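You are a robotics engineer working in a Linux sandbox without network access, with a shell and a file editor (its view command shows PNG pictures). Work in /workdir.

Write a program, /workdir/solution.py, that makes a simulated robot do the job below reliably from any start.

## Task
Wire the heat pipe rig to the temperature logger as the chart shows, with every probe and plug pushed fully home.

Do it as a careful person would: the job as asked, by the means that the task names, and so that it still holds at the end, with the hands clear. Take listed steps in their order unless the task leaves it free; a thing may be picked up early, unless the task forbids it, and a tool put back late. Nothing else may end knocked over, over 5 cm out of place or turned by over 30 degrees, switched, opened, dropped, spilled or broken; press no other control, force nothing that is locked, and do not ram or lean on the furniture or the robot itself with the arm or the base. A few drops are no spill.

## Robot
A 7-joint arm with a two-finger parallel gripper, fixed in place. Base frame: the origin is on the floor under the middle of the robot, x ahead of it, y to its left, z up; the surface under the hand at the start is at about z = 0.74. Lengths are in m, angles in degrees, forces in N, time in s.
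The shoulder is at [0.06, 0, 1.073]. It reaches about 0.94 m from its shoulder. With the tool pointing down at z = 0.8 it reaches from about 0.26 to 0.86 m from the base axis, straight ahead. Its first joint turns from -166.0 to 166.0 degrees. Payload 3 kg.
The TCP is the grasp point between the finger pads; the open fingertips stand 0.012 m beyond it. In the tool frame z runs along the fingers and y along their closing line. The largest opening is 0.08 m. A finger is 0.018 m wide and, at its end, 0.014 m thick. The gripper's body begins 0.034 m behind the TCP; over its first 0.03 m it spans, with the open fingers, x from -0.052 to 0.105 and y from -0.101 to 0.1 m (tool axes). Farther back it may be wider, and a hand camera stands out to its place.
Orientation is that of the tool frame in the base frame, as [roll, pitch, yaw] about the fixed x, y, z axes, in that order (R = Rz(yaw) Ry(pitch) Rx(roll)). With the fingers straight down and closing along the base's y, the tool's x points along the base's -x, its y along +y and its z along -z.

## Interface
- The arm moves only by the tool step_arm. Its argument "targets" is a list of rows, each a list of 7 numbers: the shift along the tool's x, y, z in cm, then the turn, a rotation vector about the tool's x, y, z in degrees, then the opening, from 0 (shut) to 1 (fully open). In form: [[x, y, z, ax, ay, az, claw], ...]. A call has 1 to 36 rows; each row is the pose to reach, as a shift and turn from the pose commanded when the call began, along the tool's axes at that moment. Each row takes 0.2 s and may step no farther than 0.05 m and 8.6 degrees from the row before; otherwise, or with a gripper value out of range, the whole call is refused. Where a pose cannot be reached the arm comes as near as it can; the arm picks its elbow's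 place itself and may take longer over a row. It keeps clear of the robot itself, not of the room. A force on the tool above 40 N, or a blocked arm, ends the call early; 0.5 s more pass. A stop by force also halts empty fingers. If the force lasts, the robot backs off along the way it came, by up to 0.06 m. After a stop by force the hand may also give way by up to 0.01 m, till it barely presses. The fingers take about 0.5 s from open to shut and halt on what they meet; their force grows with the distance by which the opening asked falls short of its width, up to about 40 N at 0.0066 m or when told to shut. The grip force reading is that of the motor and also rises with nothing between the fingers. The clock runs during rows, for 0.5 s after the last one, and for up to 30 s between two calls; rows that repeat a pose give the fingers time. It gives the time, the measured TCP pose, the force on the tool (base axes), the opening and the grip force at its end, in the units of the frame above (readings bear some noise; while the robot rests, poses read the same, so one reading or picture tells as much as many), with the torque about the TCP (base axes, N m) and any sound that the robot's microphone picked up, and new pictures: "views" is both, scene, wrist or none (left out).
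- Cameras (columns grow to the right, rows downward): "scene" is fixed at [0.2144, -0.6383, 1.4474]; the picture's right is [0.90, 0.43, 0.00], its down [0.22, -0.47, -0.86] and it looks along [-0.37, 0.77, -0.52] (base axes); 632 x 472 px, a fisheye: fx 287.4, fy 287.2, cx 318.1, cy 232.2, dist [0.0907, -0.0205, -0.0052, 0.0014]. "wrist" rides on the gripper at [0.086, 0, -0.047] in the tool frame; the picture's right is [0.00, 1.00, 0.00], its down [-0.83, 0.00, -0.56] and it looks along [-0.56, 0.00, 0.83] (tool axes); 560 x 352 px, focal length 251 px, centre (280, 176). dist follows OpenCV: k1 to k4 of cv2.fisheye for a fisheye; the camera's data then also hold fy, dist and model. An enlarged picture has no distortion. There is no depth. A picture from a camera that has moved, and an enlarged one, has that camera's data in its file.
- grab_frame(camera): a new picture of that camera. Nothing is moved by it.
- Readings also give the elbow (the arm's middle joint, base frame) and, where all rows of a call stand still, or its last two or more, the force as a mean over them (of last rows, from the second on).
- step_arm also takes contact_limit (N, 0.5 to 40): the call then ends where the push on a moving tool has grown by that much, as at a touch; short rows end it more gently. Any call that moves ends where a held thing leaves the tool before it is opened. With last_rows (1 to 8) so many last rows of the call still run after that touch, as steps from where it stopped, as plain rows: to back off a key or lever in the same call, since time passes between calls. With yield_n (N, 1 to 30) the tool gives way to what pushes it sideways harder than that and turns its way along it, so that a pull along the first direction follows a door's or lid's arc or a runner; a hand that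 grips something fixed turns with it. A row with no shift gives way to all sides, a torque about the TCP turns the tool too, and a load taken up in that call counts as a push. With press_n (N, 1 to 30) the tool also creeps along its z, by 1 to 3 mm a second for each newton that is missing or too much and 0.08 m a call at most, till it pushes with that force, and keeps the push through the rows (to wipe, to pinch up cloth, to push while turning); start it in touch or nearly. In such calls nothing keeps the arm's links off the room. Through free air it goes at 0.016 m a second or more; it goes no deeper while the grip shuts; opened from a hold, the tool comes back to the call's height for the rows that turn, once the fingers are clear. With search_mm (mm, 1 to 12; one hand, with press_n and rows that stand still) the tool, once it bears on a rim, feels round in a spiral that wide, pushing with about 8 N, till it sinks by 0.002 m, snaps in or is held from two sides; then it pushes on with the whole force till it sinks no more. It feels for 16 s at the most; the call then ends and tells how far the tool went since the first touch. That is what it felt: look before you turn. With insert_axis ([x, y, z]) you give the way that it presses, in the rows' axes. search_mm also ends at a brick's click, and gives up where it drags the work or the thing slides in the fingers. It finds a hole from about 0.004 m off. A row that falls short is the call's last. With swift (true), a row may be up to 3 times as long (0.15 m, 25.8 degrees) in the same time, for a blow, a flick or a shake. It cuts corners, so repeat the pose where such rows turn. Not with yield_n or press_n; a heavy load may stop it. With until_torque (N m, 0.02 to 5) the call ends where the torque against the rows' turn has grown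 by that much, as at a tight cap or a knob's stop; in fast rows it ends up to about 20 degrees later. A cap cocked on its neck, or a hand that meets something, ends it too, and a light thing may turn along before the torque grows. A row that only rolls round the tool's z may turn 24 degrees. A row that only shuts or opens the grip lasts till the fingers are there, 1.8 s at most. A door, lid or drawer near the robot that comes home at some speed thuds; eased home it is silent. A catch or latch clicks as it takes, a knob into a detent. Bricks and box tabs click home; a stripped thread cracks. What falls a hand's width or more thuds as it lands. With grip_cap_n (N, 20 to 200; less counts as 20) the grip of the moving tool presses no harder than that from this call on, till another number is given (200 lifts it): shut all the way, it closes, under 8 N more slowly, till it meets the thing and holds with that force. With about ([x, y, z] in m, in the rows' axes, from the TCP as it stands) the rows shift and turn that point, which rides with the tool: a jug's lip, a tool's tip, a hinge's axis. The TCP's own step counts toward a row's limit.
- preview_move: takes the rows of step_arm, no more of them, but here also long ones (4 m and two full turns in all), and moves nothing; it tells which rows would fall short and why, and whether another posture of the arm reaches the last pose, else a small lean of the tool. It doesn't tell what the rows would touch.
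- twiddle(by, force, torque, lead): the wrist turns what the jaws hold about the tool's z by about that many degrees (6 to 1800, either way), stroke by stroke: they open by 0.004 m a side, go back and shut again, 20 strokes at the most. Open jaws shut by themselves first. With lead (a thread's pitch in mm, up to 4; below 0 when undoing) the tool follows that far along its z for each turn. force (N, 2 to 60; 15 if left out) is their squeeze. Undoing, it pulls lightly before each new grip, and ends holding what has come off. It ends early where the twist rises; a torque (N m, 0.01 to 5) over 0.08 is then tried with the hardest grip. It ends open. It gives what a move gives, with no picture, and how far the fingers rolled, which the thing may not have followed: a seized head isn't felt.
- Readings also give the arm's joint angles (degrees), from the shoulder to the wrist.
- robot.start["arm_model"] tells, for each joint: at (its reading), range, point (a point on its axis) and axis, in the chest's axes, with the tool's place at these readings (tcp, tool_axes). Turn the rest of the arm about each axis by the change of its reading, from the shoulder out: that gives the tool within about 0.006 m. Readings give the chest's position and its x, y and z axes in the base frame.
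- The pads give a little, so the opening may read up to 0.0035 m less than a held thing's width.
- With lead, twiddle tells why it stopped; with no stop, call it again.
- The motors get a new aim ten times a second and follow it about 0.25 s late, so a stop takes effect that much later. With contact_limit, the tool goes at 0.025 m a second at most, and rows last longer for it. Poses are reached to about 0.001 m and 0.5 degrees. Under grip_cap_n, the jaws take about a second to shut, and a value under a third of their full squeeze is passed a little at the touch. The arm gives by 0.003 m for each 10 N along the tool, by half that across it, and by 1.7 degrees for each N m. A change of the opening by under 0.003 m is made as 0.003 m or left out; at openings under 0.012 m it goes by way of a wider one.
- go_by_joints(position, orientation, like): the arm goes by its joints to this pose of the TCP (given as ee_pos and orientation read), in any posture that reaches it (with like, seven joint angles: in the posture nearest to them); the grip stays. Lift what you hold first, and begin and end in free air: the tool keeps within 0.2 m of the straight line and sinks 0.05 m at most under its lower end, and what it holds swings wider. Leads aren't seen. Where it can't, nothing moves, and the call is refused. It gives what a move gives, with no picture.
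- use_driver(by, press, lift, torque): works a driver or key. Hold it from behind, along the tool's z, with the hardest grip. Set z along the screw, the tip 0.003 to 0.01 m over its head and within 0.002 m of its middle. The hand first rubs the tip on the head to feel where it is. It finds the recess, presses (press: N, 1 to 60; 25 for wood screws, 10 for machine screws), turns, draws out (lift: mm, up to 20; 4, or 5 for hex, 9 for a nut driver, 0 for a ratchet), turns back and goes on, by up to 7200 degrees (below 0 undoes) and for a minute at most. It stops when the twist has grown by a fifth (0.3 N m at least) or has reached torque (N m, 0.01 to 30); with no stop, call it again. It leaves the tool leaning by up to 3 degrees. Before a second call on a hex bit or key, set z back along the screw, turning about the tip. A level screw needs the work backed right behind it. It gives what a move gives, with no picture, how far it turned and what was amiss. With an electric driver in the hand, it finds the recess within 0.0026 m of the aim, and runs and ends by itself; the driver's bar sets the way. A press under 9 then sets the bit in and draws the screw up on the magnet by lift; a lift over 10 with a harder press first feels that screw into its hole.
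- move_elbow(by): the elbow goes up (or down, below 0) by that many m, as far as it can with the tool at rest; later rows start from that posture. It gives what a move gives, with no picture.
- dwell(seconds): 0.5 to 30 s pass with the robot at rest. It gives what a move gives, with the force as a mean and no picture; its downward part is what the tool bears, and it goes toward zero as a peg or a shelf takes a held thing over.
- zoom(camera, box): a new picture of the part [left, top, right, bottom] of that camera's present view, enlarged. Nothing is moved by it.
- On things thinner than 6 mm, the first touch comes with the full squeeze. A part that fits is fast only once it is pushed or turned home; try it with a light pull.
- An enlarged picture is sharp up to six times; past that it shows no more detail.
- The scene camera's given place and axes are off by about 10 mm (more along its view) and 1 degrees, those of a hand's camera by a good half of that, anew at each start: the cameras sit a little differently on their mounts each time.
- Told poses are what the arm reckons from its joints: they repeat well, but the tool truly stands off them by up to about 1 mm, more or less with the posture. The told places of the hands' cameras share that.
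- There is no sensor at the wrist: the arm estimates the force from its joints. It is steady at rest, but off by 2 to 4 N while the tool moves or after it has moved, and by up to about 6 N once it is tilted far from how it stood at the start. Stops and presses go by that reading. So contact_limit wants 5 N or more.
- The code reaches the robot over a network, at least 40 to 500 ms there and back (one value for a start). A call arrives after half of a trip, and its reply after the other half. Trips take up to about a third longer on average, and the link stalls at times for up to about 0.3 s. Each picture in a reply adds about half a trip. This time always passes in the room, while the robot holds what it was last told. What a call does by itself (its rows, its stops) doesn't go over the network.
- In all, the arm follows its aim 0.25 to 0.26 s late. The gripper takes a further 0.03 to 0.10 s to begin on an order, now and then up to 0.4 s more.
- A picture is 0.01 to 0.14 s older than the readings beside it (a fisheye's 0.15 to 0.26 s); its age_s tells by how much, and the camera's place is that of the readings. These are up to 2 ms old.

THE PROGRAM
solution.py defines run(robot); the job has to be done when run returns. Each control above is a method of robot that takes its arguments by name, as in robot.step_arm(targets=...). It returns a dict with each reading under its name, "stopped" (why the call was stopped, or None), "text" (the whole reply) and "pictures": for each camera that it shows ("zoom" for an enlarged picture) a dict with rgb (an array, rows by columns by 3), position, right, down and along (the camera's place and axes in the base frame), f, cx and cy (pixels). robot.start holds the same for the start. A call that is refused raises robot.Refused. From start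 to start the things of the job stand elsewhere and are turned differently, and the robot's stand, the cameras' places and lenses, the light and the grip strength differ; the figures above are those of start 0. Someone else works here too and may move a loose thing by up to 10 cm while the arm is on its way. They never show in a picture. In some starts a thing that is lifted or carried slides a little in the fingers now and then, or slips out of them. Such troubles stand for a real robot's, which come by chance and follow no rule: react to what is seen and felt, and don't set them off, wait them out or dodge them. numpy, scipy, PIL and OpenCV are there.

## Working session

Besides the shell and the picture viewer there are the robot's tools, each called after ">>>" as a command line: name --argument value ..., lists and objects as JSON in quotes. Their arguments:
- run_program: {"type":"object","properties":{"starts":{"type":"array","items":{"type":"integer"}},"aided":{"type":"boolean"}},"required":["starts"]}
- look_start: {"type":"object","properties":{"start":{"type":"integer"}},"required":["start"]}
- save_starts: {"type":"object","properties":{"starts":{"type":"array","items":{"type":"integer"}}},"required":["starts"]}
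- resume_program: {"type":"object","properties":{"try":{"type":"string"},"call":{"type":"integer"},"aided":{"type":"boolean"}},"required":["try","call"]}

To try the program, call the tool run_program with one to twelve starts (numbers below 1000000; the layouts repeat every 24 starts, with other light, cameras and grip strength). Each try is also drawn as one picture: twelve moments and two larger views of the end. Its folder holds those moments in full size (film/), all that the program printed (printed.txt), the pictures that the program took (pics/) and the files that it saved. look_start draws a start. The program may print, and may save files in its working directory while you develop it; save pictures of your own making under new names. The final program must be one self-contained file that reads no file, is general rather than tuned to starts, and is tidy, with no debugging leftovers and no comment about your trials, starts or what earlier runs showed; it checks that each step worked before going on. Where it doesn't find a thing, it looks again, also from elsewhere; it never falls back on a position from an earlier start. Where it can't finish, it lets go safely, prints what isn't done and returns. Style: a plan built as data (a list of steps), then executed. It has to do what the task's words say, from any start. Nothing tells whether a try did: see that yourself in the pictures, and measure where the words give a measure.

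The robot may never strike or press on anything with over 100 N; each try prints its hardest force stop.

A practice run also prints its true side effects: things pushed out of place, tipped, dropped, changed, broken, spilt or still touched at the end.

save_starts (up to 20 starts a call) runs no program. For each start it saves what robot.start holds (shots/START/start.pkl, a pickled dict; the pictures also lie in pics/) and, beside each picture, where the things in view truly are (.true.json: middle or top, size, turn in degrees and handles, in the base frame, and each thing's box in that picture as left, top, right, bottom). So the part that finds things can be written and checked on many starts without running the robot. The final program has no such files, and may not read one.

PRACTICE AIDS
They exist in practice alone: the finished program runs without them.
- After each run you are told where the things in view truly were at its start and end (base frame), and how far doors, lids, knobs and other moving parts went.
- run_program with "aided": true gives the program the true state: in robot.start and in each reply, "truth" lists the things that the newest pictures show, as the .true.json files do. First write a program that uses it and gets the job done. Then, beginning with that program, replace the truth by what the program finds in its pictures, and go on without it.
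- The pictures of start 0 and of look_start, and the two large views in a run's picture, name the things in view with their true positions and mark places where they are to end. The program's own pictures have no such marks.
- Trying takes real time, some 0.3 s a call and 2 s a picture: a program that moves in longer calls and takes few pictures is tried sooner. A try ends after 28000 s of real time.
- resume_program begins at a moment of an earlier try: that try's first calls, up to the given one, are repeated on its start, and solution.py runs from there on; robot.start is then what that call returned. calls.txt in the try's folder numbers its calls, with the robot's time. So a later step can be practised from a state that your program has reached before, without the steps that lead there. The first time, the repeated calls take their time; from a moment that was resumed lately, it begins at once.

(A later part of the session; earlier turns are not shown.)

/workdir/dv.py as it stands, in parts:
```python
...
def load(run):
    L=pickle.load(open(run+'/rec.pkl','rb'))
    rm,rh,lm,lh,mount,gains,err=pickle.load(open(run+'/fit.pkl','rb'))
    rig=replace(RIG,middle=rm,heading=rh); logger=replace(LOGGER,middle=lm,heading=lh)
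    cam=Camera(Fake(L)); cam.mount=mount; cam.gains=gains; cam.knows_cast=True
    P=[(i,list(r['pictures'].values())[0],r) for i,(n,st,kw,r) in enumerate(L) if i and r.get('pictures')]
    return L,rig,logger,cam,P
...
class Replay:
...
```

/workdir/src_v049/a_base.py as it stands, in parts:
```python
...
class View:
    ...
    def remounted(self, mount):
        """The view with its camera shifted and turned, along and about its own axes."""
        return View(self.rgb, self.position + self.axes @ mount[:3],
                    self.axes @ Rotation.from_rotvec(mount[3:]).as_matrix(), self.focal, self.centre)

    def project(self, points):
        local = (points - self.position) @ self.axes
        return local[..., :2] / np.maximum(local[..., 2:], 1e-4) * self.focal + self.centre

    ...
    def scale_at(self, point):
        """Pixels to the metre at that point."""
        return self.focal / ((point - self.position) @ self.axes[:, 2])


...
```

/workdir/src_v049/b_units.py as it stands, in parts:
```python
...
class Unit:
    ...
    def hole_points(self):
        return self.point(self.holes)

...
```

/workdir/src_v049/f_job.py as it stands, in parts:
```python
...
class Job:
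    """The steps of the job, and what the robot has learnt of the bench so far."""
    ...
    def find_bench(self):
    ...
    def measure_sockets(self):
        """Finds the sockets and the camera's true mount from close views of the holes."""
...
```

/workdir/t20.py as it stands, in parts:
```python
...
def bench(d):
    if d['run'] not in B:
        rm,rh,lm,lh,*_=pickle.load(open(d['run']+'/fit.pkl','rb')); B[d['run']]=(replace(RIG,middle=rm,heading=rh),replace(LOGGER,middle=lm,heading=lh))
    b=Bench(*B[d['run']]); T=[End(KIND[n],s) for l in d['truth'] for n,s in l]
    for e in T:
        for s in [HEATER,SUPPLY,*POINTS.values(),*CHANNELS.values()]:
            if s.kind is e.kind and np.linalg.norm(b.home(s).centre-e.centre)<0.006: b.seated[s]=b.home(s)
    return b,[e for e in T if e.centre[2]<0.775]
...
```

```bash
cd /workdir && cat src/b_units.py && cat dv.py
```

```text
# ---------------------------------------------------------------- the rig and the logger

@dataclass(frozen=True)
class Unit:
    """The rig or the logger: a box with a row of five sockets in its upright front face."""
    name: str
    pitch: float
    holes: tuple                # their places along the face
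    extent: tuple               # half width, depth, height
    middle: np.ndarray = None   # of the middle socket's mouth
    heading: float = 0.0        # the way a plug goes in

    def point(self, along, out=0.0, up=0.0):
        """From the middle socket: to the right along the face, out in front of it, and up."""
        along, out, up = (np.asarray(v, float)[..., None] for v in (along, out, up))
        return self.middle + along * direction(self.heading - 90) - out * direction(self.heading) + up * UP

    def local(self, points):
        offset = points - self.middle
        return offset @ direction(self.heading - 90), -offset @ direction(self.heading)

    def socket(self, index):
        return self.point((index - 2) * self.pitch)

    def hole_points(self):
        return self.point(self.holes)

    def hides(self, points, eye):
        """Which points lie behind the unit, as seen from the eye."""
        half_width, depth, height = self.extent
        rays = points[..., None, :] + (eye - points)[..., None, :] * np.linspace(0, 0.4, 60)[:, None]
        along, out = self.local(rays)
        low = rays[..., 2] < self.middle[2] - SOCKET_HEIGHT + height + 0.003
        return np.any((np.abs(along) < half_width + 0.003) & (out < 0) & (out > -depth) & low, -1)


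LOGGER = Unit("logger", LOGGER_PITCH, (-2 * LOGGER_PITCH,) + tuple(
    i * LOGGER_PITCH + side * PIN_SPACING / 2 for i in range(-1, 3) for side in (-1, 1)), (0.13, 0.11, 0.1))
RIG = Unit("rig", RIG_PITCH, tuple(i * RIG_PITCH for i in range(-2, 3)), (0.14, 0.07, 0.072))


def best_fit(score, start, stages):
    """Coarse-to-fine grid search; each stage lists the offsets to try for each parameter."""
    best, value = np.asarray(start, float), -np.inf
    for stage in stages:
        tried = best + grid(*stage)
        values = score(tried)
        best, value = tried[np.argmax(values)], float(values.max())
    return best, value


def placed(poses, model):
    """The model's (ahead, left, z) points set down at each (x, y, heading)."""
    ahead, left = direction(poses[:, 2])[:, None], direction(poses[:, 2] + 90)[:, None]
    origin = np.c_[poses[:, :2], np.zeros(len(poses))][:, None]
    return origin + model[:, :1] * ahead + model[:, 1:2] * left + model[:, 2:] * UP


def spot_logger(view):
    """The logger, known by one red and four yellow labels in a row on a dark face; or None."""
    height = NOMINAL_TABLE + LABEL_HEIGHT
    red, yellow = redness(view.rgb), yellowness(view.rgb)
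    r, _, b = np.moveaxis(view.rgb, -1, 0)
    navy = ramp((b - r) / (b + 8), 0.05, 0.25).astype(np.float32)
    patch = grid([0.0], span(0.016, 0.004), height + span(0.004, 0.004))
    labels = [patch - [0, i * LOGGER_PITCH, 0] for i in range(5)]
    gaps = grid([0.0], -(np.arange(4) + 0.5) * LOGGER_PITCH, height + span(0.004, 0.004))
    below = grid([0.0], -0.1 + span(0.11, 0.01), height - np.array([0.014, 0.03, 0.04]))

    def score(poses):
        def mean(image, model):
            return sample(image, view.project(placed(poses, model))).mean(1)
        parts = [mean(red, labels[0])] + [mean(yellow, label) for label in labels[1:]] + [mean(navy, below)]
        facing = np.sum((poses[:, :2] - view.position[:2]) * direction(poses[:, 2])[:, :2], 1) > 0.02
        return (np.prod(parts, 0) ** (1 / 6) - 0.5 * mean(yellow, gaps)) * facing

    fits = [best_fit(score, [*seed[:2], 0], [([0], [0], np.arange(0, 360, 1.5)),
                                             (span(0.009, 0.003), span(0.009, 0.003), span(3, 0.75))])
            for seed in view.on_level(blobs(blur(red, 1.0) > 0.2, 3)[:30], height)]
    (x, y, heading), value = max(fits, key=lambda fit: fit[1], default=((0, 0, 0), 0))
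    if value < 0.25:
        return None
    supply = np.array([x, y, NOMINAL_TABLE + SOCKET_HEIGHT])
    return replace(LOGGER, middle=supply + 2 * LOGGER_PITCH * direction(heading - 90), heading=wrap(heading))


def spot_rig(view, logger):
    """The rig, known by a rust-red block and four pale ones, each with a dark hole; or None."""
    height = logger.middle[2]
    light = np.log(grey(view.rgb) + 10)
    red = redness(view.rgb)
    around = np.array([[0, 0.008, 0], [0, -0.008, 0], [0, 0, 0.008], [0, 0, -0.008],
                       [0, 0.014, -0.01], [0, -0.014, -0.01]])
    holes = np.array([[0, -i * RIG_PITCH, height] for i in range(5)])

    def score(poses):
        def values(image, model):
            return sample(image, view.project(placed(poses, model)))
        rims = values(light, (holes[1:, None] + around).reshape(-1, 3)).reshape(len(poses), 4, -1)
        darker = np.clip(rims.min(2) - values(light, holes[1:]), -0.1, 0.6)
        return darker.mean(1) * values(red, holes[0] + around).mean(1)

    seeds = view.on_level(blobs(blur(red, 1.5) > 0.5, 40)[:8], height)
    fits = [best_fit(score, [*seed[:2], logger.heading],
                     [(span(0.05, 0.002), span(0.05, 0.002), span(12, 1.0)),
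                      (span(0.002, 0.0005), span(0.002, 0.0005), span(1, 0.25))])
            for seed in seeds if abs(logger.local(seed)[1]) < 0.15]
    (x, y, heading), value = max(fits, key=lambda fit: fit[1], default=((0, 0, 0), 0))
    if value < 0.15:
        return None
    return replace(RIG, middle=np.array([x, y, height]) + 2 * RIG_PITCH * direction(heading - 90), heading=heading)


def find_holes(view, unit, slack):
    """{hole's index: pixel} for the unit's open holes; the unit may stand off by the slack."""
    step, near = 0.00025, 12
    along, up = span(unit.extent[0] + 3 * slack, step), span(2 * slack + 0.008, step)
    face = unit.point(along[None], 0, up[:, None])
    light = np.log(grey(sample(view.rgb, view.project(face))) + 10)
    radii = np.hypot(*np.meshgrid(span(0.005, step), span(0.005, step)))
    inner, rim = radii < 0.0018, (radii > 0.0026) & (radii < 0.004)
    response = cv2.filter2D(light, -1, (rim / rim.sum() - inner / inner.sum()).astype(np.float32))
    response *= view.shows(face, 6)
    rough = blur(np.clip(response, 0, 0.5), 4)
    holes = np.array([[0, -place, 0] for place in unit.holes])

    def on_face(poses):
        rays = placed(poses[:, [0, 1, 3]], holes) + poses[:, None, 2:3] * UP - view.position
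        inward = direction(unit.heading)
        points = view.position + rays * ((unit.middle - view.position) @ inward / (rays @ inward))[..., None]
        return np.stack([unit.local(points)[0] - along[0], points[..., 2] - unit.middle[2] - up[0]], -1) / step

    offsets = span(slack, 0.001)
    fit, _ = best_fit(lambda poses: sample(rough, on_face(poses)).sum(1), [*unit.middle, unit.heading],
                      [(offsets, offsets, offsets, span(150 * slack, 0.75))])
    found = {}
    for index, (column, row) in enumerate(np.round(on_face(fit[None])[0]).astype(int) - near):
        window = response[max(row, 0):row + 2 * near + 1, max(column, 0):column + 2 * near + 1]
        if window.shape != (2 * near + 1, 2 * near + 1) or window.max() < 0.15:
            continue
        weights = np.maximum(window - 0.5 * window.max(), 0)
        j, i = (np.indices(window.shape) * weights).sum((1, 2)) / weights.sum()
        if np.hypot(i - near, j - near) < near / 2:
            found[index] = view.project(unit.point(along[column] + i * step, 0, up[row] + j * step))
    return found


def adjust(units, sightings):
    """Fits the units' places and the camera's mount to the holes seen: (units, mount, error)."""
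    def moved(x):
        return [replace(unit, middle=np.array([*(unit.middle[:2] + x[7 + 3 * k:9 + 3 * k]), units[0].middle[2] + x[6]]),
                        heading=unit.heading + np.degrees(x[9 + 3 * k])) for k, unit in enumerate(units)]

    def misses(x):
        holes = [unit.hole_points() for unit in moved(x)]
        return np.ravel([
            (view.remounted(x[:6]).project(holes[k][index]) - pixel) / view.scale_at(holes[k][index])
            for view, k, found in sightings for index, pixel in found.items()])

    def residuals(x):
        table = units[0].middle[2] + x[6] - SOCKET_HEIGHT
        return np.r_[misses(x) / 0.0003, x[:3] / 0.005, x[3:6] / 0.012, (table - NOMINAL_TABLE) / 0.003]

    x = least_squares(residuals, np.zeros(7 + 3 * len(units)), loss="soft_l1", x_scale=0.001).x
    return moved(x), x[:6], float(np.sqrt(np.mean(misses(x) ** 2)))
import pickle, numpy as np, cv2, sys, glob
src=''.join(open(f).read() for f in sorted(glob.glob('src/[a-y]_*.py')) )
exec(src)
class Fake:
    def __init__(s,L): s.start=L[0][3]
def load(run):
    L=pickle.load(open(run+'/rec.pkl','rb'))
    rm,rh,lm,lh,mount,gains,err=pickle.load(open(run+'/fit.pkl','rb'))
    rig=replace(RIG,middle=rm,heading=rh); logger=replace(LOGGER,middle=lm,heading=lh)
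    cam=Camera(Fake(L)); cam.mount=mount; cam.gains=gains; cam.knows_cast=True
    P=[(i,list(r['pictures'].values())[0],r) for i,(n,st,kw,r) in enumerate(L) if i and r.get('pictures')]
    return L,rig,logger,cam,P
def save(name,rgb): cv2.imwrite(name,np.clip(rgb,0,255).astype(np.uint8)[:,:,::-1])
KIND={'steel probe':PROBE,'yellow plug':YELLOW_PLUG,'red plug':RED_PLUG}
def true_ends(truth):
    out=[]
    for t in truth:
        if t['name'] in KIND:
            k=KIND[t['name']]; h=t['yaw']+90
            out.append(End(k,np.r_[np.array(t['centre'])-direction(h)*(0 if k is RED_PLUG else 0.002),h,0,0]))
    return out
def draw_end(img,view,e,col=(0,255,0),sc=1):
    half=np.array([BODY_LENGTH,e.kind.width,BODY_HEIGHT])/2
    p=(view.project(e.points(CORNERS*half))+0.5)*sc-0.5
    for a,b in EDGES: cv2.line(img,tuple(np.round(p[a]*16).astype(int)),tuple(np.round(p[b]*16).astype(int)),col,1,cv2.LINE_AA,4)
    q=(view.project(e.boot)+0.5)*sc-0.5; cv2.circle(img,tuple(np.round(q).astype(int)),2,col,-1)
def u8(rgb): return np.ascontiguousarray(np.clip(rgb,0,255).astype(np.uint8))
def survey9(s):
    L,rig,logger,cam,P=load(f'runs/009_start{s}')
    k=[j for j,(i,p,r) in enumerate(P) if L[i][0]=='grab_frame'][-1]
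    whole=cam.view(P[k][1]); times=3
    large=View(cv2.resize(whole.rgb,None,fx=times,fy=times,interpolation=cv2.INTER_CUBIC),whole.position,whole.axes,whole.focal*times,(whole.centre+0.5)*times-0.5)
    for i,p,r in P[k+1:k+7]: large.paste(cam.view(p))
    return L,rig,logger,cam,P,k,large,true_ends(P[k][2]['truth'])
import os
class Replay:
    class Refused(Exception): pass
    def __init__(s,L): s.L=L; s.i=0; s.start=L[0][3]
    def __getattr__(s,name):
        def call(**kw):
            s.i+=1
            while s.L[s.i][0]!=name: s.i+=1
            return s.L[s.i][3]
        return call
def calib(run,chart=True):
    L=pickle.load(open(run+'/rec.pkl','rb'))
    if not os.path.exists(run+'/fit.pkl'):
        job=Job(Replay(L)); job.find_bench()
        job.robot.i=[i for i,x in enumerate(L) if 'measure_sockets' in x[1]][0]-1
        job.measure_sockets(); b=job.bench
        pickle.dump((b.rig.middle,b.rig.heading,b.logger.middle,b.logger.heading,job.camera.mount,job.camera.gains,0),open(run+'/fit.pkl','wb'))
    return load(run)
def pano(cam,L,i):
    """the panorama whose grab_frame is the last one at or before call i"""
    k=[j for j in range(i+1) if L[j][0]=='grab_frame' and 'panorama' in L[j][1]][-1]
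    pic=lambda j:list(L[j][3]['pictures'].values())[0]
    whole=cam.view(pic(k)); times=3
    large=View(cv2.resize(whole.rgb,None,fx=times,fy=times,interpolation=cv2.INTER_CUBIC),whole.position,whole.axes,whole.focal*times,(whole.centre+0.5)*times-0.5)
    for j in range(k+1,k+7): large.paste(cam.view(pic(j)))
    return large,L[k][3].get('truth')
```

```bash
cd /workdir && cat src/f_job.py
```

```text
# ---------------------------------------------------------------- the job

@dataclass(frozen=True)
class Socket:
    label: str
    unit: str
    index: int
    kind: Kind


HEATER, SUPPLY = Socket("HEATER", "rig", 0, RED_PLUG), Socket("SUPPLY", "logger", 0, RED_PLUG)
POINTS = {letter: Socket(letter, "rig", index + 1, PROBE) for index, letter in enumerate("ABCD")}
CHANNELS = {digit: Socket(f"CH {digit}", "logger", int(digit), YELLOW_PLUG) for digit in "1234"}


@dataclass(frozen=True)
class Lead:
    """A lead that is still to be wired."""
    ends: list                  # for the rig and for the logger; None if not in view
    certainty: float            # that they share a cable


class Job:
    """The steps of the job, and what the robot has learnt of the bench so far."""

    def __init__(self, robot):
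        self.robot, self.arm, self.camera = robot, Arm(robot), Camera(robot)
        self.bench = None
        self.chart = {}         # the logger's socket for each of the rig's
        self.known_leads = []   # probes and plugs that are sure to share a cable
        self.laid_down = []     # ends whose cables were laid over the others
        self.sides = itertools.cycle((-90, 90))

    # Finding and measuring.

    def find_bench(self):
        arm, camera = self.arm, self.camera
        arm.opening = FULL_OPENING
        logger = spot_logger(camera.view(camera.first_picture))
        for side, tilt in itertools.product((15, 65, -35, 115, -85), (10, 25)):
            if logger is None:
                arm.travel(pose(0.42 * direction(side) + 1.1 * UP, side, tilt), 1.1)
                logger = spot_logger(camera.look())
            for lean, distance in ((50, 0.42), (42, 0.36), (55, 0.5)) if logger else ():
                arm.travel(camera_pose(logger.point(-0.17), logger.heading, lean, distance), 1.0)
                view = camera.look()
                logger = spot_logger(view) or logger
                rig = spot_rig(view, logger)
                if rig:
                    self.bench = Bench(rig, logger)
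                    table = self.bench.point(*grid(span(0.25, 0.01), 0.1 + span(0.08, 0.01)).T)
                    camera.learn_colour_cast(view, table)
                    arm.straighten()
                    return
            logger = None
        raise Trouble("the rig and the logger were not found")

    def read_chart(self):
        """The chart stands behind the units; its red line joins the only two red sockets."""
        bench = self.bench
        plane = bench.point(span(0.3, 0.0008)[None], -0.15, np.arange(0.38, 0.05, -0.0008)[:, None])
        for along, lean, distance in ((0, 70, 0.52), (0, 64, 0.45), (-0.1, 72, 0.55), (0.1, 72, 0.55)):
            self.arm.travel(camera_pose(bench.point(along - 0.03, -0.17, 0.18), bench.heading, lean, distance), 1.0)
            corners = bench.point(*grid([along - 0.28, along + 0.22], [-0.1, -0.24], [0.08, 0.34]).T)
            view = self.camera.look_at(self.arm, corners)
            wiring = read_wiring(sample(view.rgb, view.project(plane)))
            if wiring:
                self.chart = {HEATER: SUPPLY} | {POINTS[letter]: CHANNELS[digit] for letter, digit in wiring.items()}
                print("The chart reads:", ", ".join(f"{a.label} to {b.label}" for a, b in self.chart.items()))
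                return
        raise Trouble("the chart could not be read")

    def measure_sockets(self):
        """Finds the sockets and the camera's true mount from close views of the holes."""
        units, views = self.bench.units, []
        rounds = ([(1, 25, 58), (1, -25, 58), (0, 40, 55), (0, 0, 28), (0, -40, 55), (0, 0, 66)],
                  [(0, 20, 45), (0, -20, 45), (1, 0, 45), (1, -15, 65)])
        for viewpoints in rounds:
            self.camera.mount = np.zeros(6)
            for k, turn, lean in viewpoints:
                goal = camera_pose(units[k].middle, units[k].heading + turn, lean, 0.21)
                if spare_reach(goal) > 0.01:
                    self.arm.travel(goal, 0.0)
                    self.arm.raise_elbow()
                    face = units[k].point(*grid([-0.15, 0.15], [0], [-0.025, 0.04]).T)
                    views.append((self.camera.look_at(self.arm, face), k))
            mount = np.zeros(6)
            for slack in (0.018, 0.008, 0.002):
                sightings = [(view, k, find_holes(view.remounted(mount), units[k], slack)) for view, k in views]
                units, mount, error = adjust(units, sightings)
            counts = [sum(len(found) >= 4 for _, k, found in sightings if k == unit) for unit in (0, 1)]
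            if error < 0.0005 and min(counts) >= 2:
                self.bench, self.camera.mount = Bench(*units), mount
                return
        raise Trouble("the sockets could not be measured")

    def survey(self, viewpoint=0):
        """The whole table, seen from high above."""
        bench = self.bench
        spot = bench.point((-0.02, -0.14, 0.1)[viewpoint % 3], 0.08)
        self.arm.travel(camera_pose(spot, bench.heading, 18, 0.56), bench.table + 0.15, opening=FULL_OPENING)
        self.arm.straighten()
        return Scene(bench, Sight(self.camera.panorama(rows=(0, 1)), bench.point(0, 0.15)), FAINT_SCORE)

    # Taking and leaving one end.

    def look_closely(self, end, hold):
        """From over the end: the scene around it, and the end as it shows there."""
        self.arm.travel(hold.hand_pose(end.centre + HOVER * UP, end.heading + hold.skew),
                        self.bench.table + 0.15, opening=FULL_OPENING)
        self.arm.raise_elbow()
        view = self.camera.look_at(self.arm, end.surroundings(0.045))
        scene = Scene(self.bench, Sight(view, end.centre), LEAST_SCORE)
        lenient = Sight(view, end.centre, least_colour=0.3)
        guesses = [end] + [other for other in scene.of_kind(end.kind)
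                           if 0.004 < np.linalg.norm(other.centre - end.centre) < 0.015]
        return scene, max((lenient.refit(guess, self.bench.table) for guess in guesses), key=lambda fit: fit.score)

    def pick_up(self, scene, end, tilt, tried):
        """Takes the end after a last close look at it, and gives the hold."""
        hold = scene.best_hold(end, tilt, tried)
        for _ in range(3):
            planned = hold
            scene, end = self.look_closely(end, planned)
            if end.score > FAINT_SCORE - 0.1 and drags_in(tried) < 3 and scene.sight.shows_cable_on(end):
                raise Covered(f"a cable lies on the {end.kind.name}")
            hold = scene.best_hold(end, tilt, tried)
            if end.score < FAINT_SCORE or hold is None:
                tried.append(planned)
                raise Trouble(f"the {end.kind.name} is not where it was seen")
            if hold.turn == planned.turn:
                break
        tried.append(hold)
        if end.slant or hold.turn: print(f"[t{hold.turn} p{end.slant}]", end="")  # DEBUG
        self.close_on(hold, end)
        if end.kind is YELLOW_PLUG and hold.width == end.kind.width and abs(self.arm.width - BODY_HEIGHT) < 0.002:
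            hold = replace(hold, width=BODY_HEIGHT, on_edge=True)
        self.check_grip(hold)
        self.arm.move(self.arm.at_height(self.bench.table + CARRY_HEIGHT), speed=0.1)
        self.check_grip(hold)
        return hold

    def close_on(self, hold, end):
        """Comes down round the end, by feel at the last, and shuts the fingers."""
        arm, goal = self.arm, hold.pose_on(end)
        arm.move(raised(goal, 0.05), raised(goal, 0.022), opening=hold.opening, speed=0.12)
        if not arm.go(goal, contact_limit=12, speed=0.013) and arm.position[2] > goal[2] + 0.003:
            raise Trouble(f"the fingers met something beside the {end.kind.name}")
        arm.grip(0.0)

    def check_grip(self, hold):
        slack = 0.0011 if hold.straight else 0.006
        if abs(self.arm.width + 0.0008 - hold.width) > slack:
            raise Trouble(f"the fingers hold {self.arm.width * 1000:.0f} mm instead of {hold.width * 1000:.0f} mm")

    def topple(self):
        """Lays flat what stands between the fingers, by a push against its top, to each side in turn."""
        arm = self.arm
        aside = direction(arm.aim[3] + next(self.sides))
        arm.grip(arm.width + 0.02)
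        arm.move(arm.at_height(self.bench.table + 0.032), speed=0.05)
        arm.go(arm.shifted(0.032 * aside), contact_limit=12)

    def lay_down(self, hold, laid):
        arm, goal = self.arm, hold.hand_pose(laid.centre, laid.heading)
        arm.move(raised(goal, arm.aim[2] - goal[2]), raised(goal, 0.016), speed=0.12)
        arm.go(raised(goal, 0.001), contact_limit=10, speed=0.013)
        if hold.on_edge:
            print("topple", end=" ")  # DEBUG
            self.topple()
        self.let_go()
        self.laid_down.append(laid)

    def let_go(self):
        self.arm.grip(min(self.arm.width + 0.009, FULL_OPENING))
        self.arm.go(raised(self.arm.aim, 0.06), speed=0.12)

    def put_aside(self):
        """After a mishap: lays down whatever the fingers hold in the open, and rises."""
        arm, bench = self.arm, self.bench
        if arm.opening == 0 and arm.width > 0.003 and arm.position[2] > bench.table + 0.03:
            along, out = bench.local(arm.position)
            goal = pose(bench.point(along, max(out, 0.16), 0.03), *arm.aim[3:])
            arm.go(raised(goal, arm.aim[2] - goal[2]), goal, speed=0.1)
            arm.go(arm.at_height(bench.table + 0.017), contact_limit=10, speed=0.013)
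        if arm.position[2] < bench.table + 0.15:
            self.let_go()

    def drag(self, scene, end, tried):
        """Draws an end that can't be taken as it lies into the open, by its cable."""
        arm, choice = self.arm, scene.cable_grip(end, tried)
        tried.append(CABLE_HOLDS[0])
        if choice is None:
            raise Trouble(f"the {end.kind.name} lies out of the hand's reach")
        piece, hold, length = choice
        grip = hold.pose_on(piece)
        goal = scene.drag_goal(end, grip, length)
        if goal is None:
            raise Trouble(f"there is no free place for the {end.kind.name}")
        arm.travel(raised(grip, 0.05), self.bench.table + 0.15)
        self.close_on(hold, piece)
        print("drag", end.kind.name, np.round(self.bench.local(end.centre), 3), np.round(self.bench.local(grip[:3]), 3), np.round(self.bench.local(goal[:3]), 3), hold.skew, arm.width)  # DEBUG
        if not 0.001 < arm.width < 0.006:
            raise Trouble("the fingers missed the cable")
        if not arm.go(raised(grip, 0.022), raised(goal, 0.022), raised(goal, 0.008), contact_limit=9):
            print("snag", end=" ")  # DEBUG
            arm.go(raised(grip, 0.022), raised(grip, 0.004), speed=0.08)    # a taut cable would cling to a finger
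        self.let_go()

    # Plugging in.

    def insert(self, hold, socket):
        """Brings the held end to the socket, feels for the holes and pushes it home."""
        arm, home = self.arm, self.bench.home(socket)
        inward, pin = direction(home.heading), socket.kind.pin

        def standing_off(gap, height=0.0):
            return hold.hand_pose(home.centre - gap * inward + height * UP, home.heading)

        waiting = standing_off(0.07, CARRY_HEIGHT - SOCKET_HEIGHT - hold.lift)
        arm.move(waiting, speed=0.12)
        arm.raise_elbow()
        arm.move(standing_off(pin + 0.025, 0.008), standing_off(pin + 0.006), speed=0.06)
        self.check_grip(hold)
        arm.heard_snap = False
        found = arm.feel_for_hole(inward)
        print(socket.label, end="; ")  # DEBUG
        self.check_grip(hold)
        gap = self.gap_left(hold, socket)
        if arm.heard_snap or gap < pin - 0.003:
            felt = pose(arm.position + max(gap, 0) * inward, home.heading, hold.tilt)
            self.push(felt if found else standing_off(0), GRIP_PUSH)
            if not arm.heard_snap and self.gap_left(hold, socket) < pin - 0.006 and self.is_caught():
                self.push_from_behind(socket, min(gap, pin - 0.006))
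                if not arm.heard_snap:
                    arm.move(standing_off(0.004), speed=0.03)
                    arm.grip(0.0)
        if not arm.heard_snap:
            arm.move(arm.shifted(-0.03 * inward), waiting, speed=0.04)
            raise Trouble(f"the {socket.kind.name} did not go home in {socket.label}")
        self.bench.seated[socket] = home
        self.let_go()

    def gap_left(self, hold, socket):
        home = self.bench.home(socket)
        return float((hold.hand_pose(home.centre, home.heading)[:3] - self.arm.position) @ direction(home.heading))

    def push(self, bottom, force):
        """Pushes straight on toward the pose where the end is home, rocking it while it sticks, and eases off."""
        arm, inward = self.arm, direction(bottom[3])
        for nod in (0, 0, -3, 3, -6, 5, 0):
            snapped, depth = arm.heard_snap, (arm.position - bottom[:3]) @ inward
            if depth > 0.004:       # the end slides in the fingers
                break
            nod = 0 if snapped else nod
            about_mouth = -0.02 * np.radians(nod) * UP
            goal = pose(bottom[:3] + depth * inward + give(bottom[:3], force * inward) + about_mouth,
                        bottom[3], bottom[4] + nod)
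            if nod == 0 or spare_reach(goal) > 0:
                arm.go(goal, speed=0.012)
            if not snapped: print("->", round((bottom[:3] - arm.position) @ inward * 1000, 1), round(float(np.array(arm.reading["contact_force"]) @ -inward)), "S" * arm.heard_snap, end=" ")  # DEBUG
            if snapped:
                break
        arm.go(pose(arm.position, *bottom[3:]))

    def is_caught(self):
        """Whether the socket holds the gripped end against a move to the side."""
        arm = self.arm
        arm.go(arm.shifted(0.01 * direction(arm.aim[3] + 90)), contact_limit=7, speed=0.01)
        print("caught", bool(arm.reading["stopped"]), end=" ")  # DEBUG
        return bool(arm.reading["stopped"])

    def push_from_behind(self, socket, gap):
        """For an end that slides in the grip: the fingers straddle its boot and bear on its back."""
        arm, home, tilt = self.arm, self.bench.home(socket), self.bench.tilt_for(socket)
        back = home.points([-BODY_LENGTH / 2, 0, -0.003])
        bottom = pose(back - tool_axes(home.heading, tilt) @ FINGER_CORNER, home.heading, tilt)
        behind = pose(bottom[:3] - (max(gap, 0) + 0.004) * direction(home.heading), home.heading, tilt)
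        arm.grip(socket.kind.width + 0.008)
        arm.move(behind, speed=0.03)
        arm.grip(BOOT_WIDTH + 0.001)
        self.push(bottom, FIRM_PUSH)
        arm.grip(socket.kind.width + 0.008)

    def carry(self, scene, end, tried, socket=None, wish=Wish()):
        """Takes the end and seats it; lays it down in the open if that is wished or the hold isn't straight."""
        bench = self.bench
        tilt = bench.tilt_for(socket) if socket else usual_tilt(end.kind)
        hold = self.pick_up(scene, end, tilt, tried)
        if socket and hold.straight and wish == Wish():
            self.insert(hold, socket)
            laid = bench.seated[socket]
        else:
            anchors = [other for other in self.waiting_ends() if other.kind.cable_colour == end.kind.cable_colour
                       and np.linalg.norm(other.boot - end.boot) < CABLE_LENGTH]
            laid = (scene.free_place(end, hold, tilt, wish, anchors)
                    or scene.free_place(end, hold, tilt, Wish(pull=-0.2), anchors))
            if laid is None:
                raise Trouble(f"there is no free place for the {end.kind.name}")
            print("moved", end.kind.name[0], wish.away or "", end="; ")  # DEBUG
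            self.lay_down(hold, laid)
        self.known_leads = [[laid if old is end else old for old in lead] for lead in self.known_leads]
        if not hold.on_edge:
            tried.clear()

    def work_on(self, scene, end, tried, socket=None, wish=Wish()):
        """One go at an end: carries it if it can be had, or else does one thing to get at it."""
        hold = scene.best_hold(end, self.bench.tilt_for(socket) if socket else usual_tilt(end.kind))
        neighbour = hold and scene.in_the_way(end, hold, 0.001 + 0.003 * min(len(tried), 2))
        if neighbour and scene.is_free(neighbour):
            print("neighbour", end=" ")  # DEBUG
            end, socket, wish = neighbour, None, Wish(away=0.04)
        unseen = end.score == 0
        try:
            if hold is None or unseen or len(tried) % 4 == 3:
                self.drag(scene, end, tried)
            else:
                try:
                    self.carry(scene, end, tried, socket, wish)
                except Covered:
                    print("covered", end=" ")  # DEBUG
                    self.drag(scene, end, tried)
        except Trouble as trouble:
            print(f"Trying again: {trouble}.")
            self.put_aside()

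    # Whole leads.

    def clear_faces(self):
        """Moves the ends that lie close under the sockets out into the open."""
        bench, tried = self.bench, []
        for _ in range(10):
            scene = self.survey()
            close = {end: out for end in scene.ends if (out := bench.local(end.centre)[1]) < 0.09}
            if not close or len(tried) > 4:
                return
            self.work_on(scene, max(close, key=close.get), tried)

    def waiting_ends(self):
        """The seated ends whose leads are still loose at the other end."""
        seated = self.bench.seated
        return [seated.get(a) or seated.get(b) for a, b in self.chart.items() if (a in seated) != (b in seated)]

    def red_leads(self, scene):
        if HEATER not in self.unwired():
            return []
        loose = sorted(scene.of_kind(RED_PLUG), key=lambda end: self.bench.local(end.centre)[0]) + [None, None]
        return [Lead([self.bench.seated.get(socket) or loose.pop(0) for socket in (HEATER, SUPPLY)], np.inf)]

    def yellow_leads(self, scene):
        """Pairs the probes and plugs that are not yet wired, by following their cables."""
        count = len(set(self.unwired()) - {HEATER})
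        probes, plugs = ([end for end in self.waiting_ends() + scene.ends if end.kind is kind]
                         for kind in (PROBE, YELLOW_PLUG))
        cables, costs = cable_map(scene.sight, scene.ends), np.full((count, count), UNSEEN)
        for row, probe in enumerate(probes):
            costs[row, :len(plugs)] = follow_cable(scene.view, cables, self.bench.table + 0.003, probe, plugs)
        for (row, probe), (column, plug) in itertools.product(enumerate(probes), enumerate(plugs)):
            costs[row, column] -= 25 * any(probe.lies_as(a) and plug.lies_as(b) for a, b in self.known_leads)
        columns, margins = pair_up(costs)
        if count and margins.min() < 20: print("margins", np.round(margins), end="; ")  # DEBUG
        probes, plugs = probes + [None] * count, plugs + [None] * count
        leads = [Lead([probe, plugs[column]], margin) for probe, column, margin in zip(probes, columns, margins)]
        self.known_leads = [lead.ends for lead in leads if all(lead.ends) and lead.certainty > SURE]
        return leads

    def sockets_for(self, lead):
        """The two sockets that the lead is to join, or None."""
        seated = self.bench.seated
        for sockets in self.chart.items():
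            if all(end is seated[socket] if socket in seated else end.kind is socket.kind and end not in seated.values()
                   for end, socket in zip(lead.ends, sockets)):
                return sockets
        return None

    def rank(self, lead):
        """A begun lead comes first, then one that others would bury, then those on top or near the faces."""
        def rank_of(end):
            on_top = any(end.lies_as(laid, slack=3) for laid in self.laid_down)
            return (0.05 if on_top else self.bench.local(end.centre)[1]) - 0.25 * self.bench.exposure(end.centre)
        return sum(-1 if end in self.bench.seated.values() else rank_of(end) for end in lead.ends)

    def wire_one_lead(self):
        """Puts one more lead between two sockets that the chart joins."""
        left, tried, viewpoint, detours = len(self.unwired()), [], 0, 0
        if not left:
            return
        for _ in range(18):
            scene = self.survey(viewpoint)
            leads = self.red_leads(scene) + self.yellow_leads(scene)
            singles = [a or b for a, b in (lead.ends for lead in leads) if bool(a) != bool(b)]
            whole = sorted((lead for lead in leads if all(lead.ends) and self.sockets_for(lead)), key=self.rank)
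            if singles or any(end.score < LEAST_SCORE for end in scene.ends): print("singles", len(singles), [(end.kind.name[0], round(end.score, 2)) for end in scene.ends if end.score < LEAST_SCORE], end="; ")  # DEBUG
            if not whole or singles and viewpoint < 3:
                viewpoint += 1
                if singles and viewpoint > 1:
                    self.work_on(scene, scene.far_end(singles[viewpoint % len(singles)]), tried)
                continue
            lead = whole[len(tried) // 5 % len(whole)]
            sockets = self.sockets_for(lead)
            side, wish = int(sockets[0] in self.bench.seated), Wish()
            if detours < 4 and side == 0 and not self.within_reach(lead.ends[1]):
                wish = Wish(pull=0.05)
            elif detours < 4 and sockets[1 - side] in self.bench.seated and lead.certainty < SURE:
                wish = Wish(pull=-0.1, away=0.07)       # so that the cables part and can be told apart
            detours += wish != Wish()
            self.work_on(scene, lead.ends[side], tried, sockets[side], wish)
            if len(self.unwired()) < left:
                return
        raise Trouble("none of the loose leads could be wired")

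    def within_reach(self, end):
        hold = holds_for(end.kind, LOGGER_TILT)[0]
        return end in self.bench.seated.values() or spare_reach(hold.hand_pose(end.centre, end.heading)) > 0.03

    # The last check.

    def doubtful_ends(self):
        """{socket: gap} for the ends that are not seen to sit fully home."""
        bench, doubtful = self.bench, {}
        for unit in bench.units:
            self.arm.travel(camera_pose(unit.point(0, 0.02), unit.heading, 35, 0.28), bench.table + 0.15,
                            opening=FULL_OPENING)
            for socket, home in bench.seated.items():
                if socket.unit == unit.name:
                    sight = Sight(self.camera.look_at(self.arm, home.surroundings(0.035)), home.centre, 0.3)
                    gaps = np.arange(-0.001, socket.kind.pin, 0.0003)
                    states = home.state - np.c_[gaps[:, None] * direction(home.heading), np.zeros((len(gaps), 3))]
                    scores = sight.score(socket.kind, states)
                    if gaps[np.argmax(scores)] > 0.001 or scores.max() < 0.45: print(f"{socket.label}:{gaps[np.argmax(scores)] * 1000:.1f}/{scores.max():.2f}", end=" ")  # DEBUG
                    if gaps[np.argmax(scores)] > 0.001 or scores.max() < 0.35:
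                        doubtful[socket] = gaps[np.argmax(scores)]
        print()  # DEBUG
        return doubtful

    def press_again(self, socket, gap):
        """Feels for the end in the socket and pushes it home. Tells whether it was there."""
        arm, home = self.arm, self.bench.home(socket)
        hold = replace(holds_for(socket.kind, self.bench.tilt_for(socket))[0], play=0.009)
        end = replace(home, state=home.state - np.r_[gap * direction(home.heading), 0, 0, 0])
        arm.travel(raised(hold.hand_pose(end.centre, end.heading), HOVER), self.bench.table + 0.15)
        try:
            self.close_on(hold, end)
            there = arm.width > hold.width / 2
            if there:
                arm.heard_snap = False
                self.push_from_behind(socket, gap)
        finally:
            self.let_go()
        return there

    def check_wiring(self):
        """Looks at every end, presses those that seem to stand out, and wires anew what is missing."""
        pressed, doubtful = set(), self.doubtful_ends()
        for _ in range(3):
            unpressed = [socket for socket in doubtful if socket not in pressed]
            if not unpressed and not self.unwired():
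                break
            for socket in unpressed:
                if self.press_again(socket, doubtful[socket]):
                    pressed.add(socket)
                else:
                    del self.bench.seated[socket]
            for _ in self.unwired():
                self.wire_one_lead()
            doubtful = self.doubtful_ends()
        standing_out = [socket.label for socket, gap in doubtful.items() if gap > 0.002]
        if standing_out:
            raise Trouble(f"a gap still shows at {', '.join(standing_out)}")

    def unwired(self):
        return [a for a, b in self.chart.items() if a not in self.bench.seated or b not in self.bench.seated]

    def withdraw(self):
        """Leaves the hand empty and high over the table."""
        if self.bench:
            self.put_aside()
            self.arm.travel(pose(self.bench.point(0, 0.2, 0.35), self.bench.heading, 0), self.bench.table + 0.15)


@dataclass(frozen=True)
class Step:
    what: str
    action: Callable
    vital: bool = False         # whether the later steps depend on it


PLAN = [Step("find the rig and the logger", Job.find_bench, vital=True),
        Step("read the chart", Job.read_chart, vital=True),
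        Step("measure the sockets", Job.measure_sockets, vital=True),
        Step("clear the table under the sockets", Job.clear_faces),
        *(Step(f"wire the {nth} lead", Job.wire_one_lead) for nth in ("first", "second", "third", "fourth", "fifth")),
        Step("confirm that every end is home", Job.check_wiring),
        Step("take the hand away", Job.withdraw)]


def run(robot):
    job = Job(robot)
    for step in PLAN:
        try:
            step.action(job)
        except Exception as trouble:        # whatever went wrong, the hand has to end empty and clear
            print(f"Could not {step.what}: {trouble}.")
            if step.vital:
                print("Not done: no lead is wired.")
                return
            job.put_aside()
    missing = [f"{socket.label} to {job.chart[socket].label}" for socket in job.unwired()]
    print(f"Not done: {', '.join(missing)}." if missing else "All five leads are wired.")
```

```bash
cd /workdir && cat mont.py && python - <<'E'
import cv2,numpy as np,glob
fs=sorted(glob.glob('runs/049_start100/pics/*.png'))
ims=[cv2.resize(cv2.imread(f),(480,302)) for f in fs]
for im,f in zip(ims,fs): cv2.putText(im,f.split('/')[-1],(5,20),0,0.6,(0,255,0),2)
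while len(ims)%4: ims.append(np.zeros_like(ims[0]))
cv2.imwrite('v/a.png',np.vstack([np.hstack(ims[i:i+4]) for i in range(0,len(ims),4)]))
E
```

```text
import sys, pickle, cv2, numpy as np
def montage(ims, cols=3, names=None):
    h=max(i.shape[0] for i in ims); w=max(i.shape[1] for i in ims)
    rows=(len(ims)+cols-1)//cols
    out=np.zeros((rows*h,cols*w,3),np.uint8)
    for k,i in enumerate(ims):
        y,x=k//cols*h,k%cols*w
        out[y:y+i.shape[0],x:x+i.shape[1]]=i
        if names: cv2.putText(out,names[k],(x+4,y+14),0,0.5,(0,255,0),1)
    return out
if __name__=='__main__':
    L=pickle.load(open(sys.argv[1]+'/log.pkl','rb'))
    sel=sys.argv[3:] 
    L=[l for l in L if not sel or any(l[0].startswith(s) for s in sel)]
    ims=[np.ascontiguousarray(l[1]['rgb'][::-1,::-1,::-1] if l[1]['rgb'].shape[0]==352 else l[1]['rgb'][:,:,::-1]) for l in L]
    cv2.imwrite('v/a.png',montage(ims,int(sys.argv[2]),[l[0] for l in L]))
```

View /workdir/v/a.png

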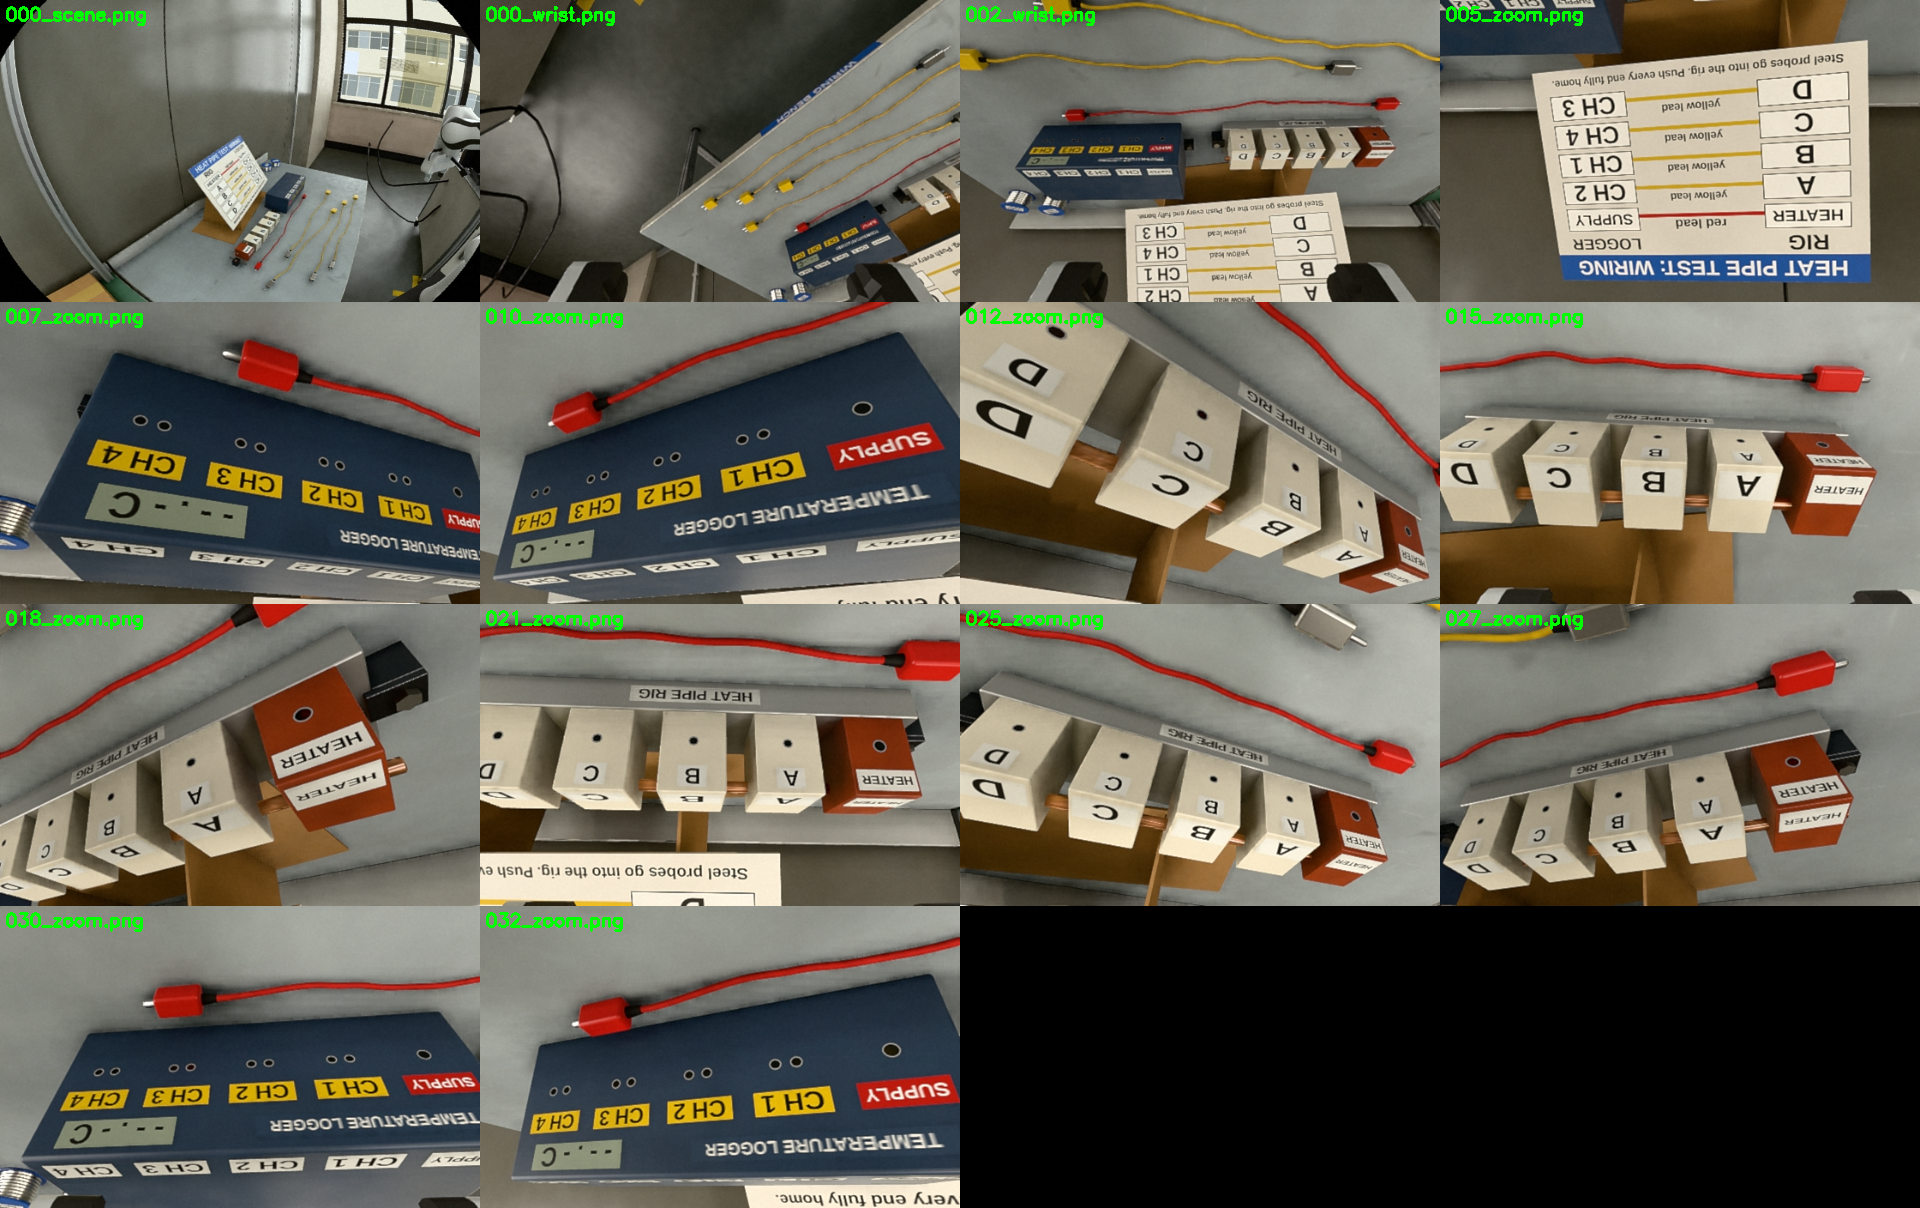

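```bash
cd /workdir && cat > t40.py <<'E'
from dv import *
import dv
run=sys.argv[1]
L=pickle.load(open(run+'/rec.pkl','rb'))
job=Job(Replay(L)); job.find_bench()
print('rough',[(np.round(u.middle,4),round(u.heading,1)) for u in job.bench.units])
job.robot.i=[i for i,x in enumerate(L) if 'measure_sockets' in x[1]][0]-1
oa=dv.adjust
def adj(units,s):
    r=oa(units,s)
    print([(k,sorted(f)) for _,k,f in s]); print('  ',[(np.round(u.middle,4),round(u.heading,1)) for u in r[0]],np.round(r[1],4),round(r[2],5))
    hs=[u.hole_points() for u in r[0]]
    print('   ',[np.round([1000*np.linalg.norm(v.remounted(r[1]).project(hs[k][i])-p)/v.scale_at(hs[k][i]) for i,p in f.items()],1).tolist() for v,k,f in s])
    return r
dv.adjust=adj
try: job.measure_sockets()
except Trouble as e: print(e)
E
python t40.py runs/049_start100 | cut -c1-400
```

```text
rough [(array([0.5707, 0.4537, 0.782 ]), np.float64(47.8)), (array([0.8323, 0.1876, 0.782 ]), np.float64(42.8))]
[(1, [0, 1, 2, 3, 4, 5, 6, 7, 8]), (1, [1, 2, 3, 4, 5, 6, 7]), (0, [0, 3, 4]), (0, [0, 1, 2, 4]), (0, [0, 1, 2, 3]), (0, [0, 1, 4])]
   [(array([0.5525, 0.4329, 0.7594]), np.float64(37.7)), (array([0.8405, 0.1809, 0.7594]), np.float64(28.5))] [ 0.0375 -0.0402  0.0169 -0.0101 -0.2194  0.1317] 0.00987
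    [[0.2, 0.7, 0.8, 1.3, 0.8, 0.9, 0.7, 1.1, 1.0], [3.0, 1.6, 1.3, 0.1, 0.5, 1.6, 1.8], [58.8, 30.9, 20.4], [2.2, 11.1, 13.7, 16.8], [2.5, 2.2, 7.2, 13.3], [3.9, 2.8, 11.4]]
[(1, [2, 3, 4, 6, 7, 8]), (1, [1, 2, 3, 6, 7, 8]), (0, [2, 3]), (0, [0, 2, 3, 4]), (0, [0, 3, 4]), (0, [0, 1, 2, 4])]
   [(array([0.5505, 0.435 , 0.7645]), np.float64(40.9)), (array([0.8312, 0.1822, 0.7645]), np.float64(33.3))] [ 0.0296 -0.0309  0.0064  0.0438 -0.1726  0.0773] 0.00478
    [[3.4, 3.9, 3.4, 4.1, 2.7, 3.0], [2.5, 1.8, 1.1, 0.4, 1.9, 2.6], [19.9, 17.5], [6.1, 2.2, 0.5, 2.0], [0.9, 4.5, 6.0], [10.6, 9.1, 6.7, 1.9]]
[(1, [1, 2, 3, 4, 5, 6]), (1, [1, 2, 3, 7]), (0, []), (0, [3]), (0, [0, 4]), (0, [1, 2, 4])]
   [(array([0.5499, 0.4333, 0.7732]), np.float64(47.6)), (array([0.8266, 0.1816, 0.7732]), np.float64(40.1))] [ 0.0097 -0.0269  0.0001  0.0424 -0.0787  0.0102] 0.00087
    [[0.7, 0.1, 0.8, 0.9, 0.4, 1.6], [1.3, 0.8, 0.5, 0.1], [], [1.9], [0.5, 0.4], [2.9, 1.5, 1.5]]
[(1, [3, 4, 6, 7]), (1, [1, 5, 6]), (0, [1, 2, 3, 4]), (0, [2, 4]), (0, [1, 2, 3, 4]), (0, [0, 1, 2, 4]), (0, [1, 2, 3, 4]), (0, [1, 2, 3, 4]), (1, [0, 1, 6, 7, 8]), (1, [1, 4, 5, 6])]
   [(array([0.5577, 0.4489, 0.7936]), np.float64(44.4)), (array([0.838 , 0.1965, 0.7936]), np.float64(36.1))] [ 0.004   0.0149  0.0031  0.0209 -0.0303  0.0348] 0.00398
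    [[12.0, 10.3, 7.4, 2.3], [5.0, 1.6, 2.0], [1.7, 1.9, 4.6, 9.7], [4.6, 3.2], [2.8, 3.5, 5.0, 7.6], [0.9, 0.8, 2.5, 5.2], [5.9, 7.6, 8.9, 9.3], [3.9, 2.1, 2.8, 5.0], [9.4, 6.8, 5.3, 3.8, 4.5], [7.0, 3.1, 1.2, 1.8]]
[(1, [0, 6, 7, 8]), (1, [1, 2, 5, 6, 7]), (0, [1, 2, 3, 4]), (0, [1, 2, 3]), (0, [0, 1, 3, 4]), (0, [0, 1, 2]), (0, [1, 2, 3, 4]), (0, [1, 2, 3]), (1, [0, 1, 2, 5, 6]), (1, [1, 3, 5, 6, 7, 8])]
   [(array([0.553 , 0.4479, 0.7703]), np.float64(34.2)), (array([0.8408, 0.1998, 0.7703]), np.float64(25.9))] [ 0.0345 -0.0049  0.021   0.0194 -0.167   0.1183] 0.00449
    [[8.3, 10.3, 10.5, 11.1], [6.9, 6.0, 2.6, 2.2, 1.1], [2.4, 2.2, 3.6, 6.3], [3.1, 0.6, 3.4], [4.6, 8.9, 14.6, 17.0], [4.5, 4.2, 3.2], [6.4, 6.4, 6.5, 6.9], [4.6, 1.5, 0.3], [3.3, 3.7, 5.7, 7.8, 9.0], [2.8, 3.2, 0.6, 0.9, 0.5, 0.3]]
[(1, [0, 5, 7, 8]), (1, [5, 6]), (0, [1, 2, 3]), (0, [2, 3]), (0, [0]), (0, [0, 1, 2]), (0, []), (0, [2, 3, 4]), (1, [0, 1, 2, 3, 6]), (1, [1, 5, 6, 7, 8])]
   [(array([0.5551, 0.4471, 0.7669]), np.float64(36.0)), (array([0.8396, 0.1983, 0.7669]), np.float64(27.6))] [ 0.032  -0.009   0.0215  0.0203 -0.1585  0.0827] 0.00153
    [[3.1, 2.1, 3.0, 1.6], [2.0, 1.5], [2.5, 1.4, 2.9], [0.4, 0.4], [0.1], [0.2, 1.8, 2.9], [], [4.1, 2.6, 1.8], [0.8, 1.1, 2.0, 2.5, 2.2], [3.8, 0.5, 0.9, 2.2, 2.5]]
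the sockets could not be measured
```

>>> save_starts --starts '[100]'

```text
shots/100: start.pkl, pics/000_scene.true.json, pics/000_wrist.true.json
```

```bash
cd /workdir && ls runs | awk '{printf "%s ", $0}' | cut -c1-4000; echo; ls runs/*/rec.pkl | wc -l; du -sh runs; df -h /workdir | tail -1; nproc
```

```text
003_start6 004_start6 005_start6 006_start6 007_start6 008_start0 008_start11 008_start9 009_start0 009_start1 009_start10 009_start11 009_start12 009_start13 009_start14 009_start15 009_start2 009_start3 009_start5 009_start9 010_start2 010_start3 010_start9 011_start2 012_start0 012_start11 012_start13 012_start14 012_start2 012_start3 013_start14 014_start14 015_start13 015_start16 015_start17 015_start18 015_start19 015_start2 015_start20 015_start21 015_start3 015_start4 015_start7 015_start8 016_start21 017_start21 018_start21 019_start25 019_start29 019_start30 019_start34 019_start36 019_start39 020_start25 021_start25 022_start25 023_start25 024_start25 025_start25 026_start42 026_start43 026_start45 026_start46 026_start47 026_start60 027_start26 027_start27 027_start37 027_start44 027_start71 027_start95 028_start44 029_start95 030_start24 030_start28 030_start31 030_start32 030_start33 030_start35 031_start38 031_start40 031_start41 031_start49 031_start53 031_start54 032_start49 033_start49 034_start54 035_start32 036_start49 037_start49 038_start49 039_start49 040_start49 041_start49 042_start22 042_start23 042_start48 042_start56 042_start73 042_start78 043_start58 043_start63 043_start66 043_start67 043_start69 043_start84 044_start58 045_start58 046_start57 046_start59 046_start61 046_start62 046_start82 046_start97 047_start82 048_start82 049_start100 049_start101 049_start103 049_start106 049_start98 049_start99 

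113
11G	runs
/dev/vda        252G   14G   68G  17% /
2
```

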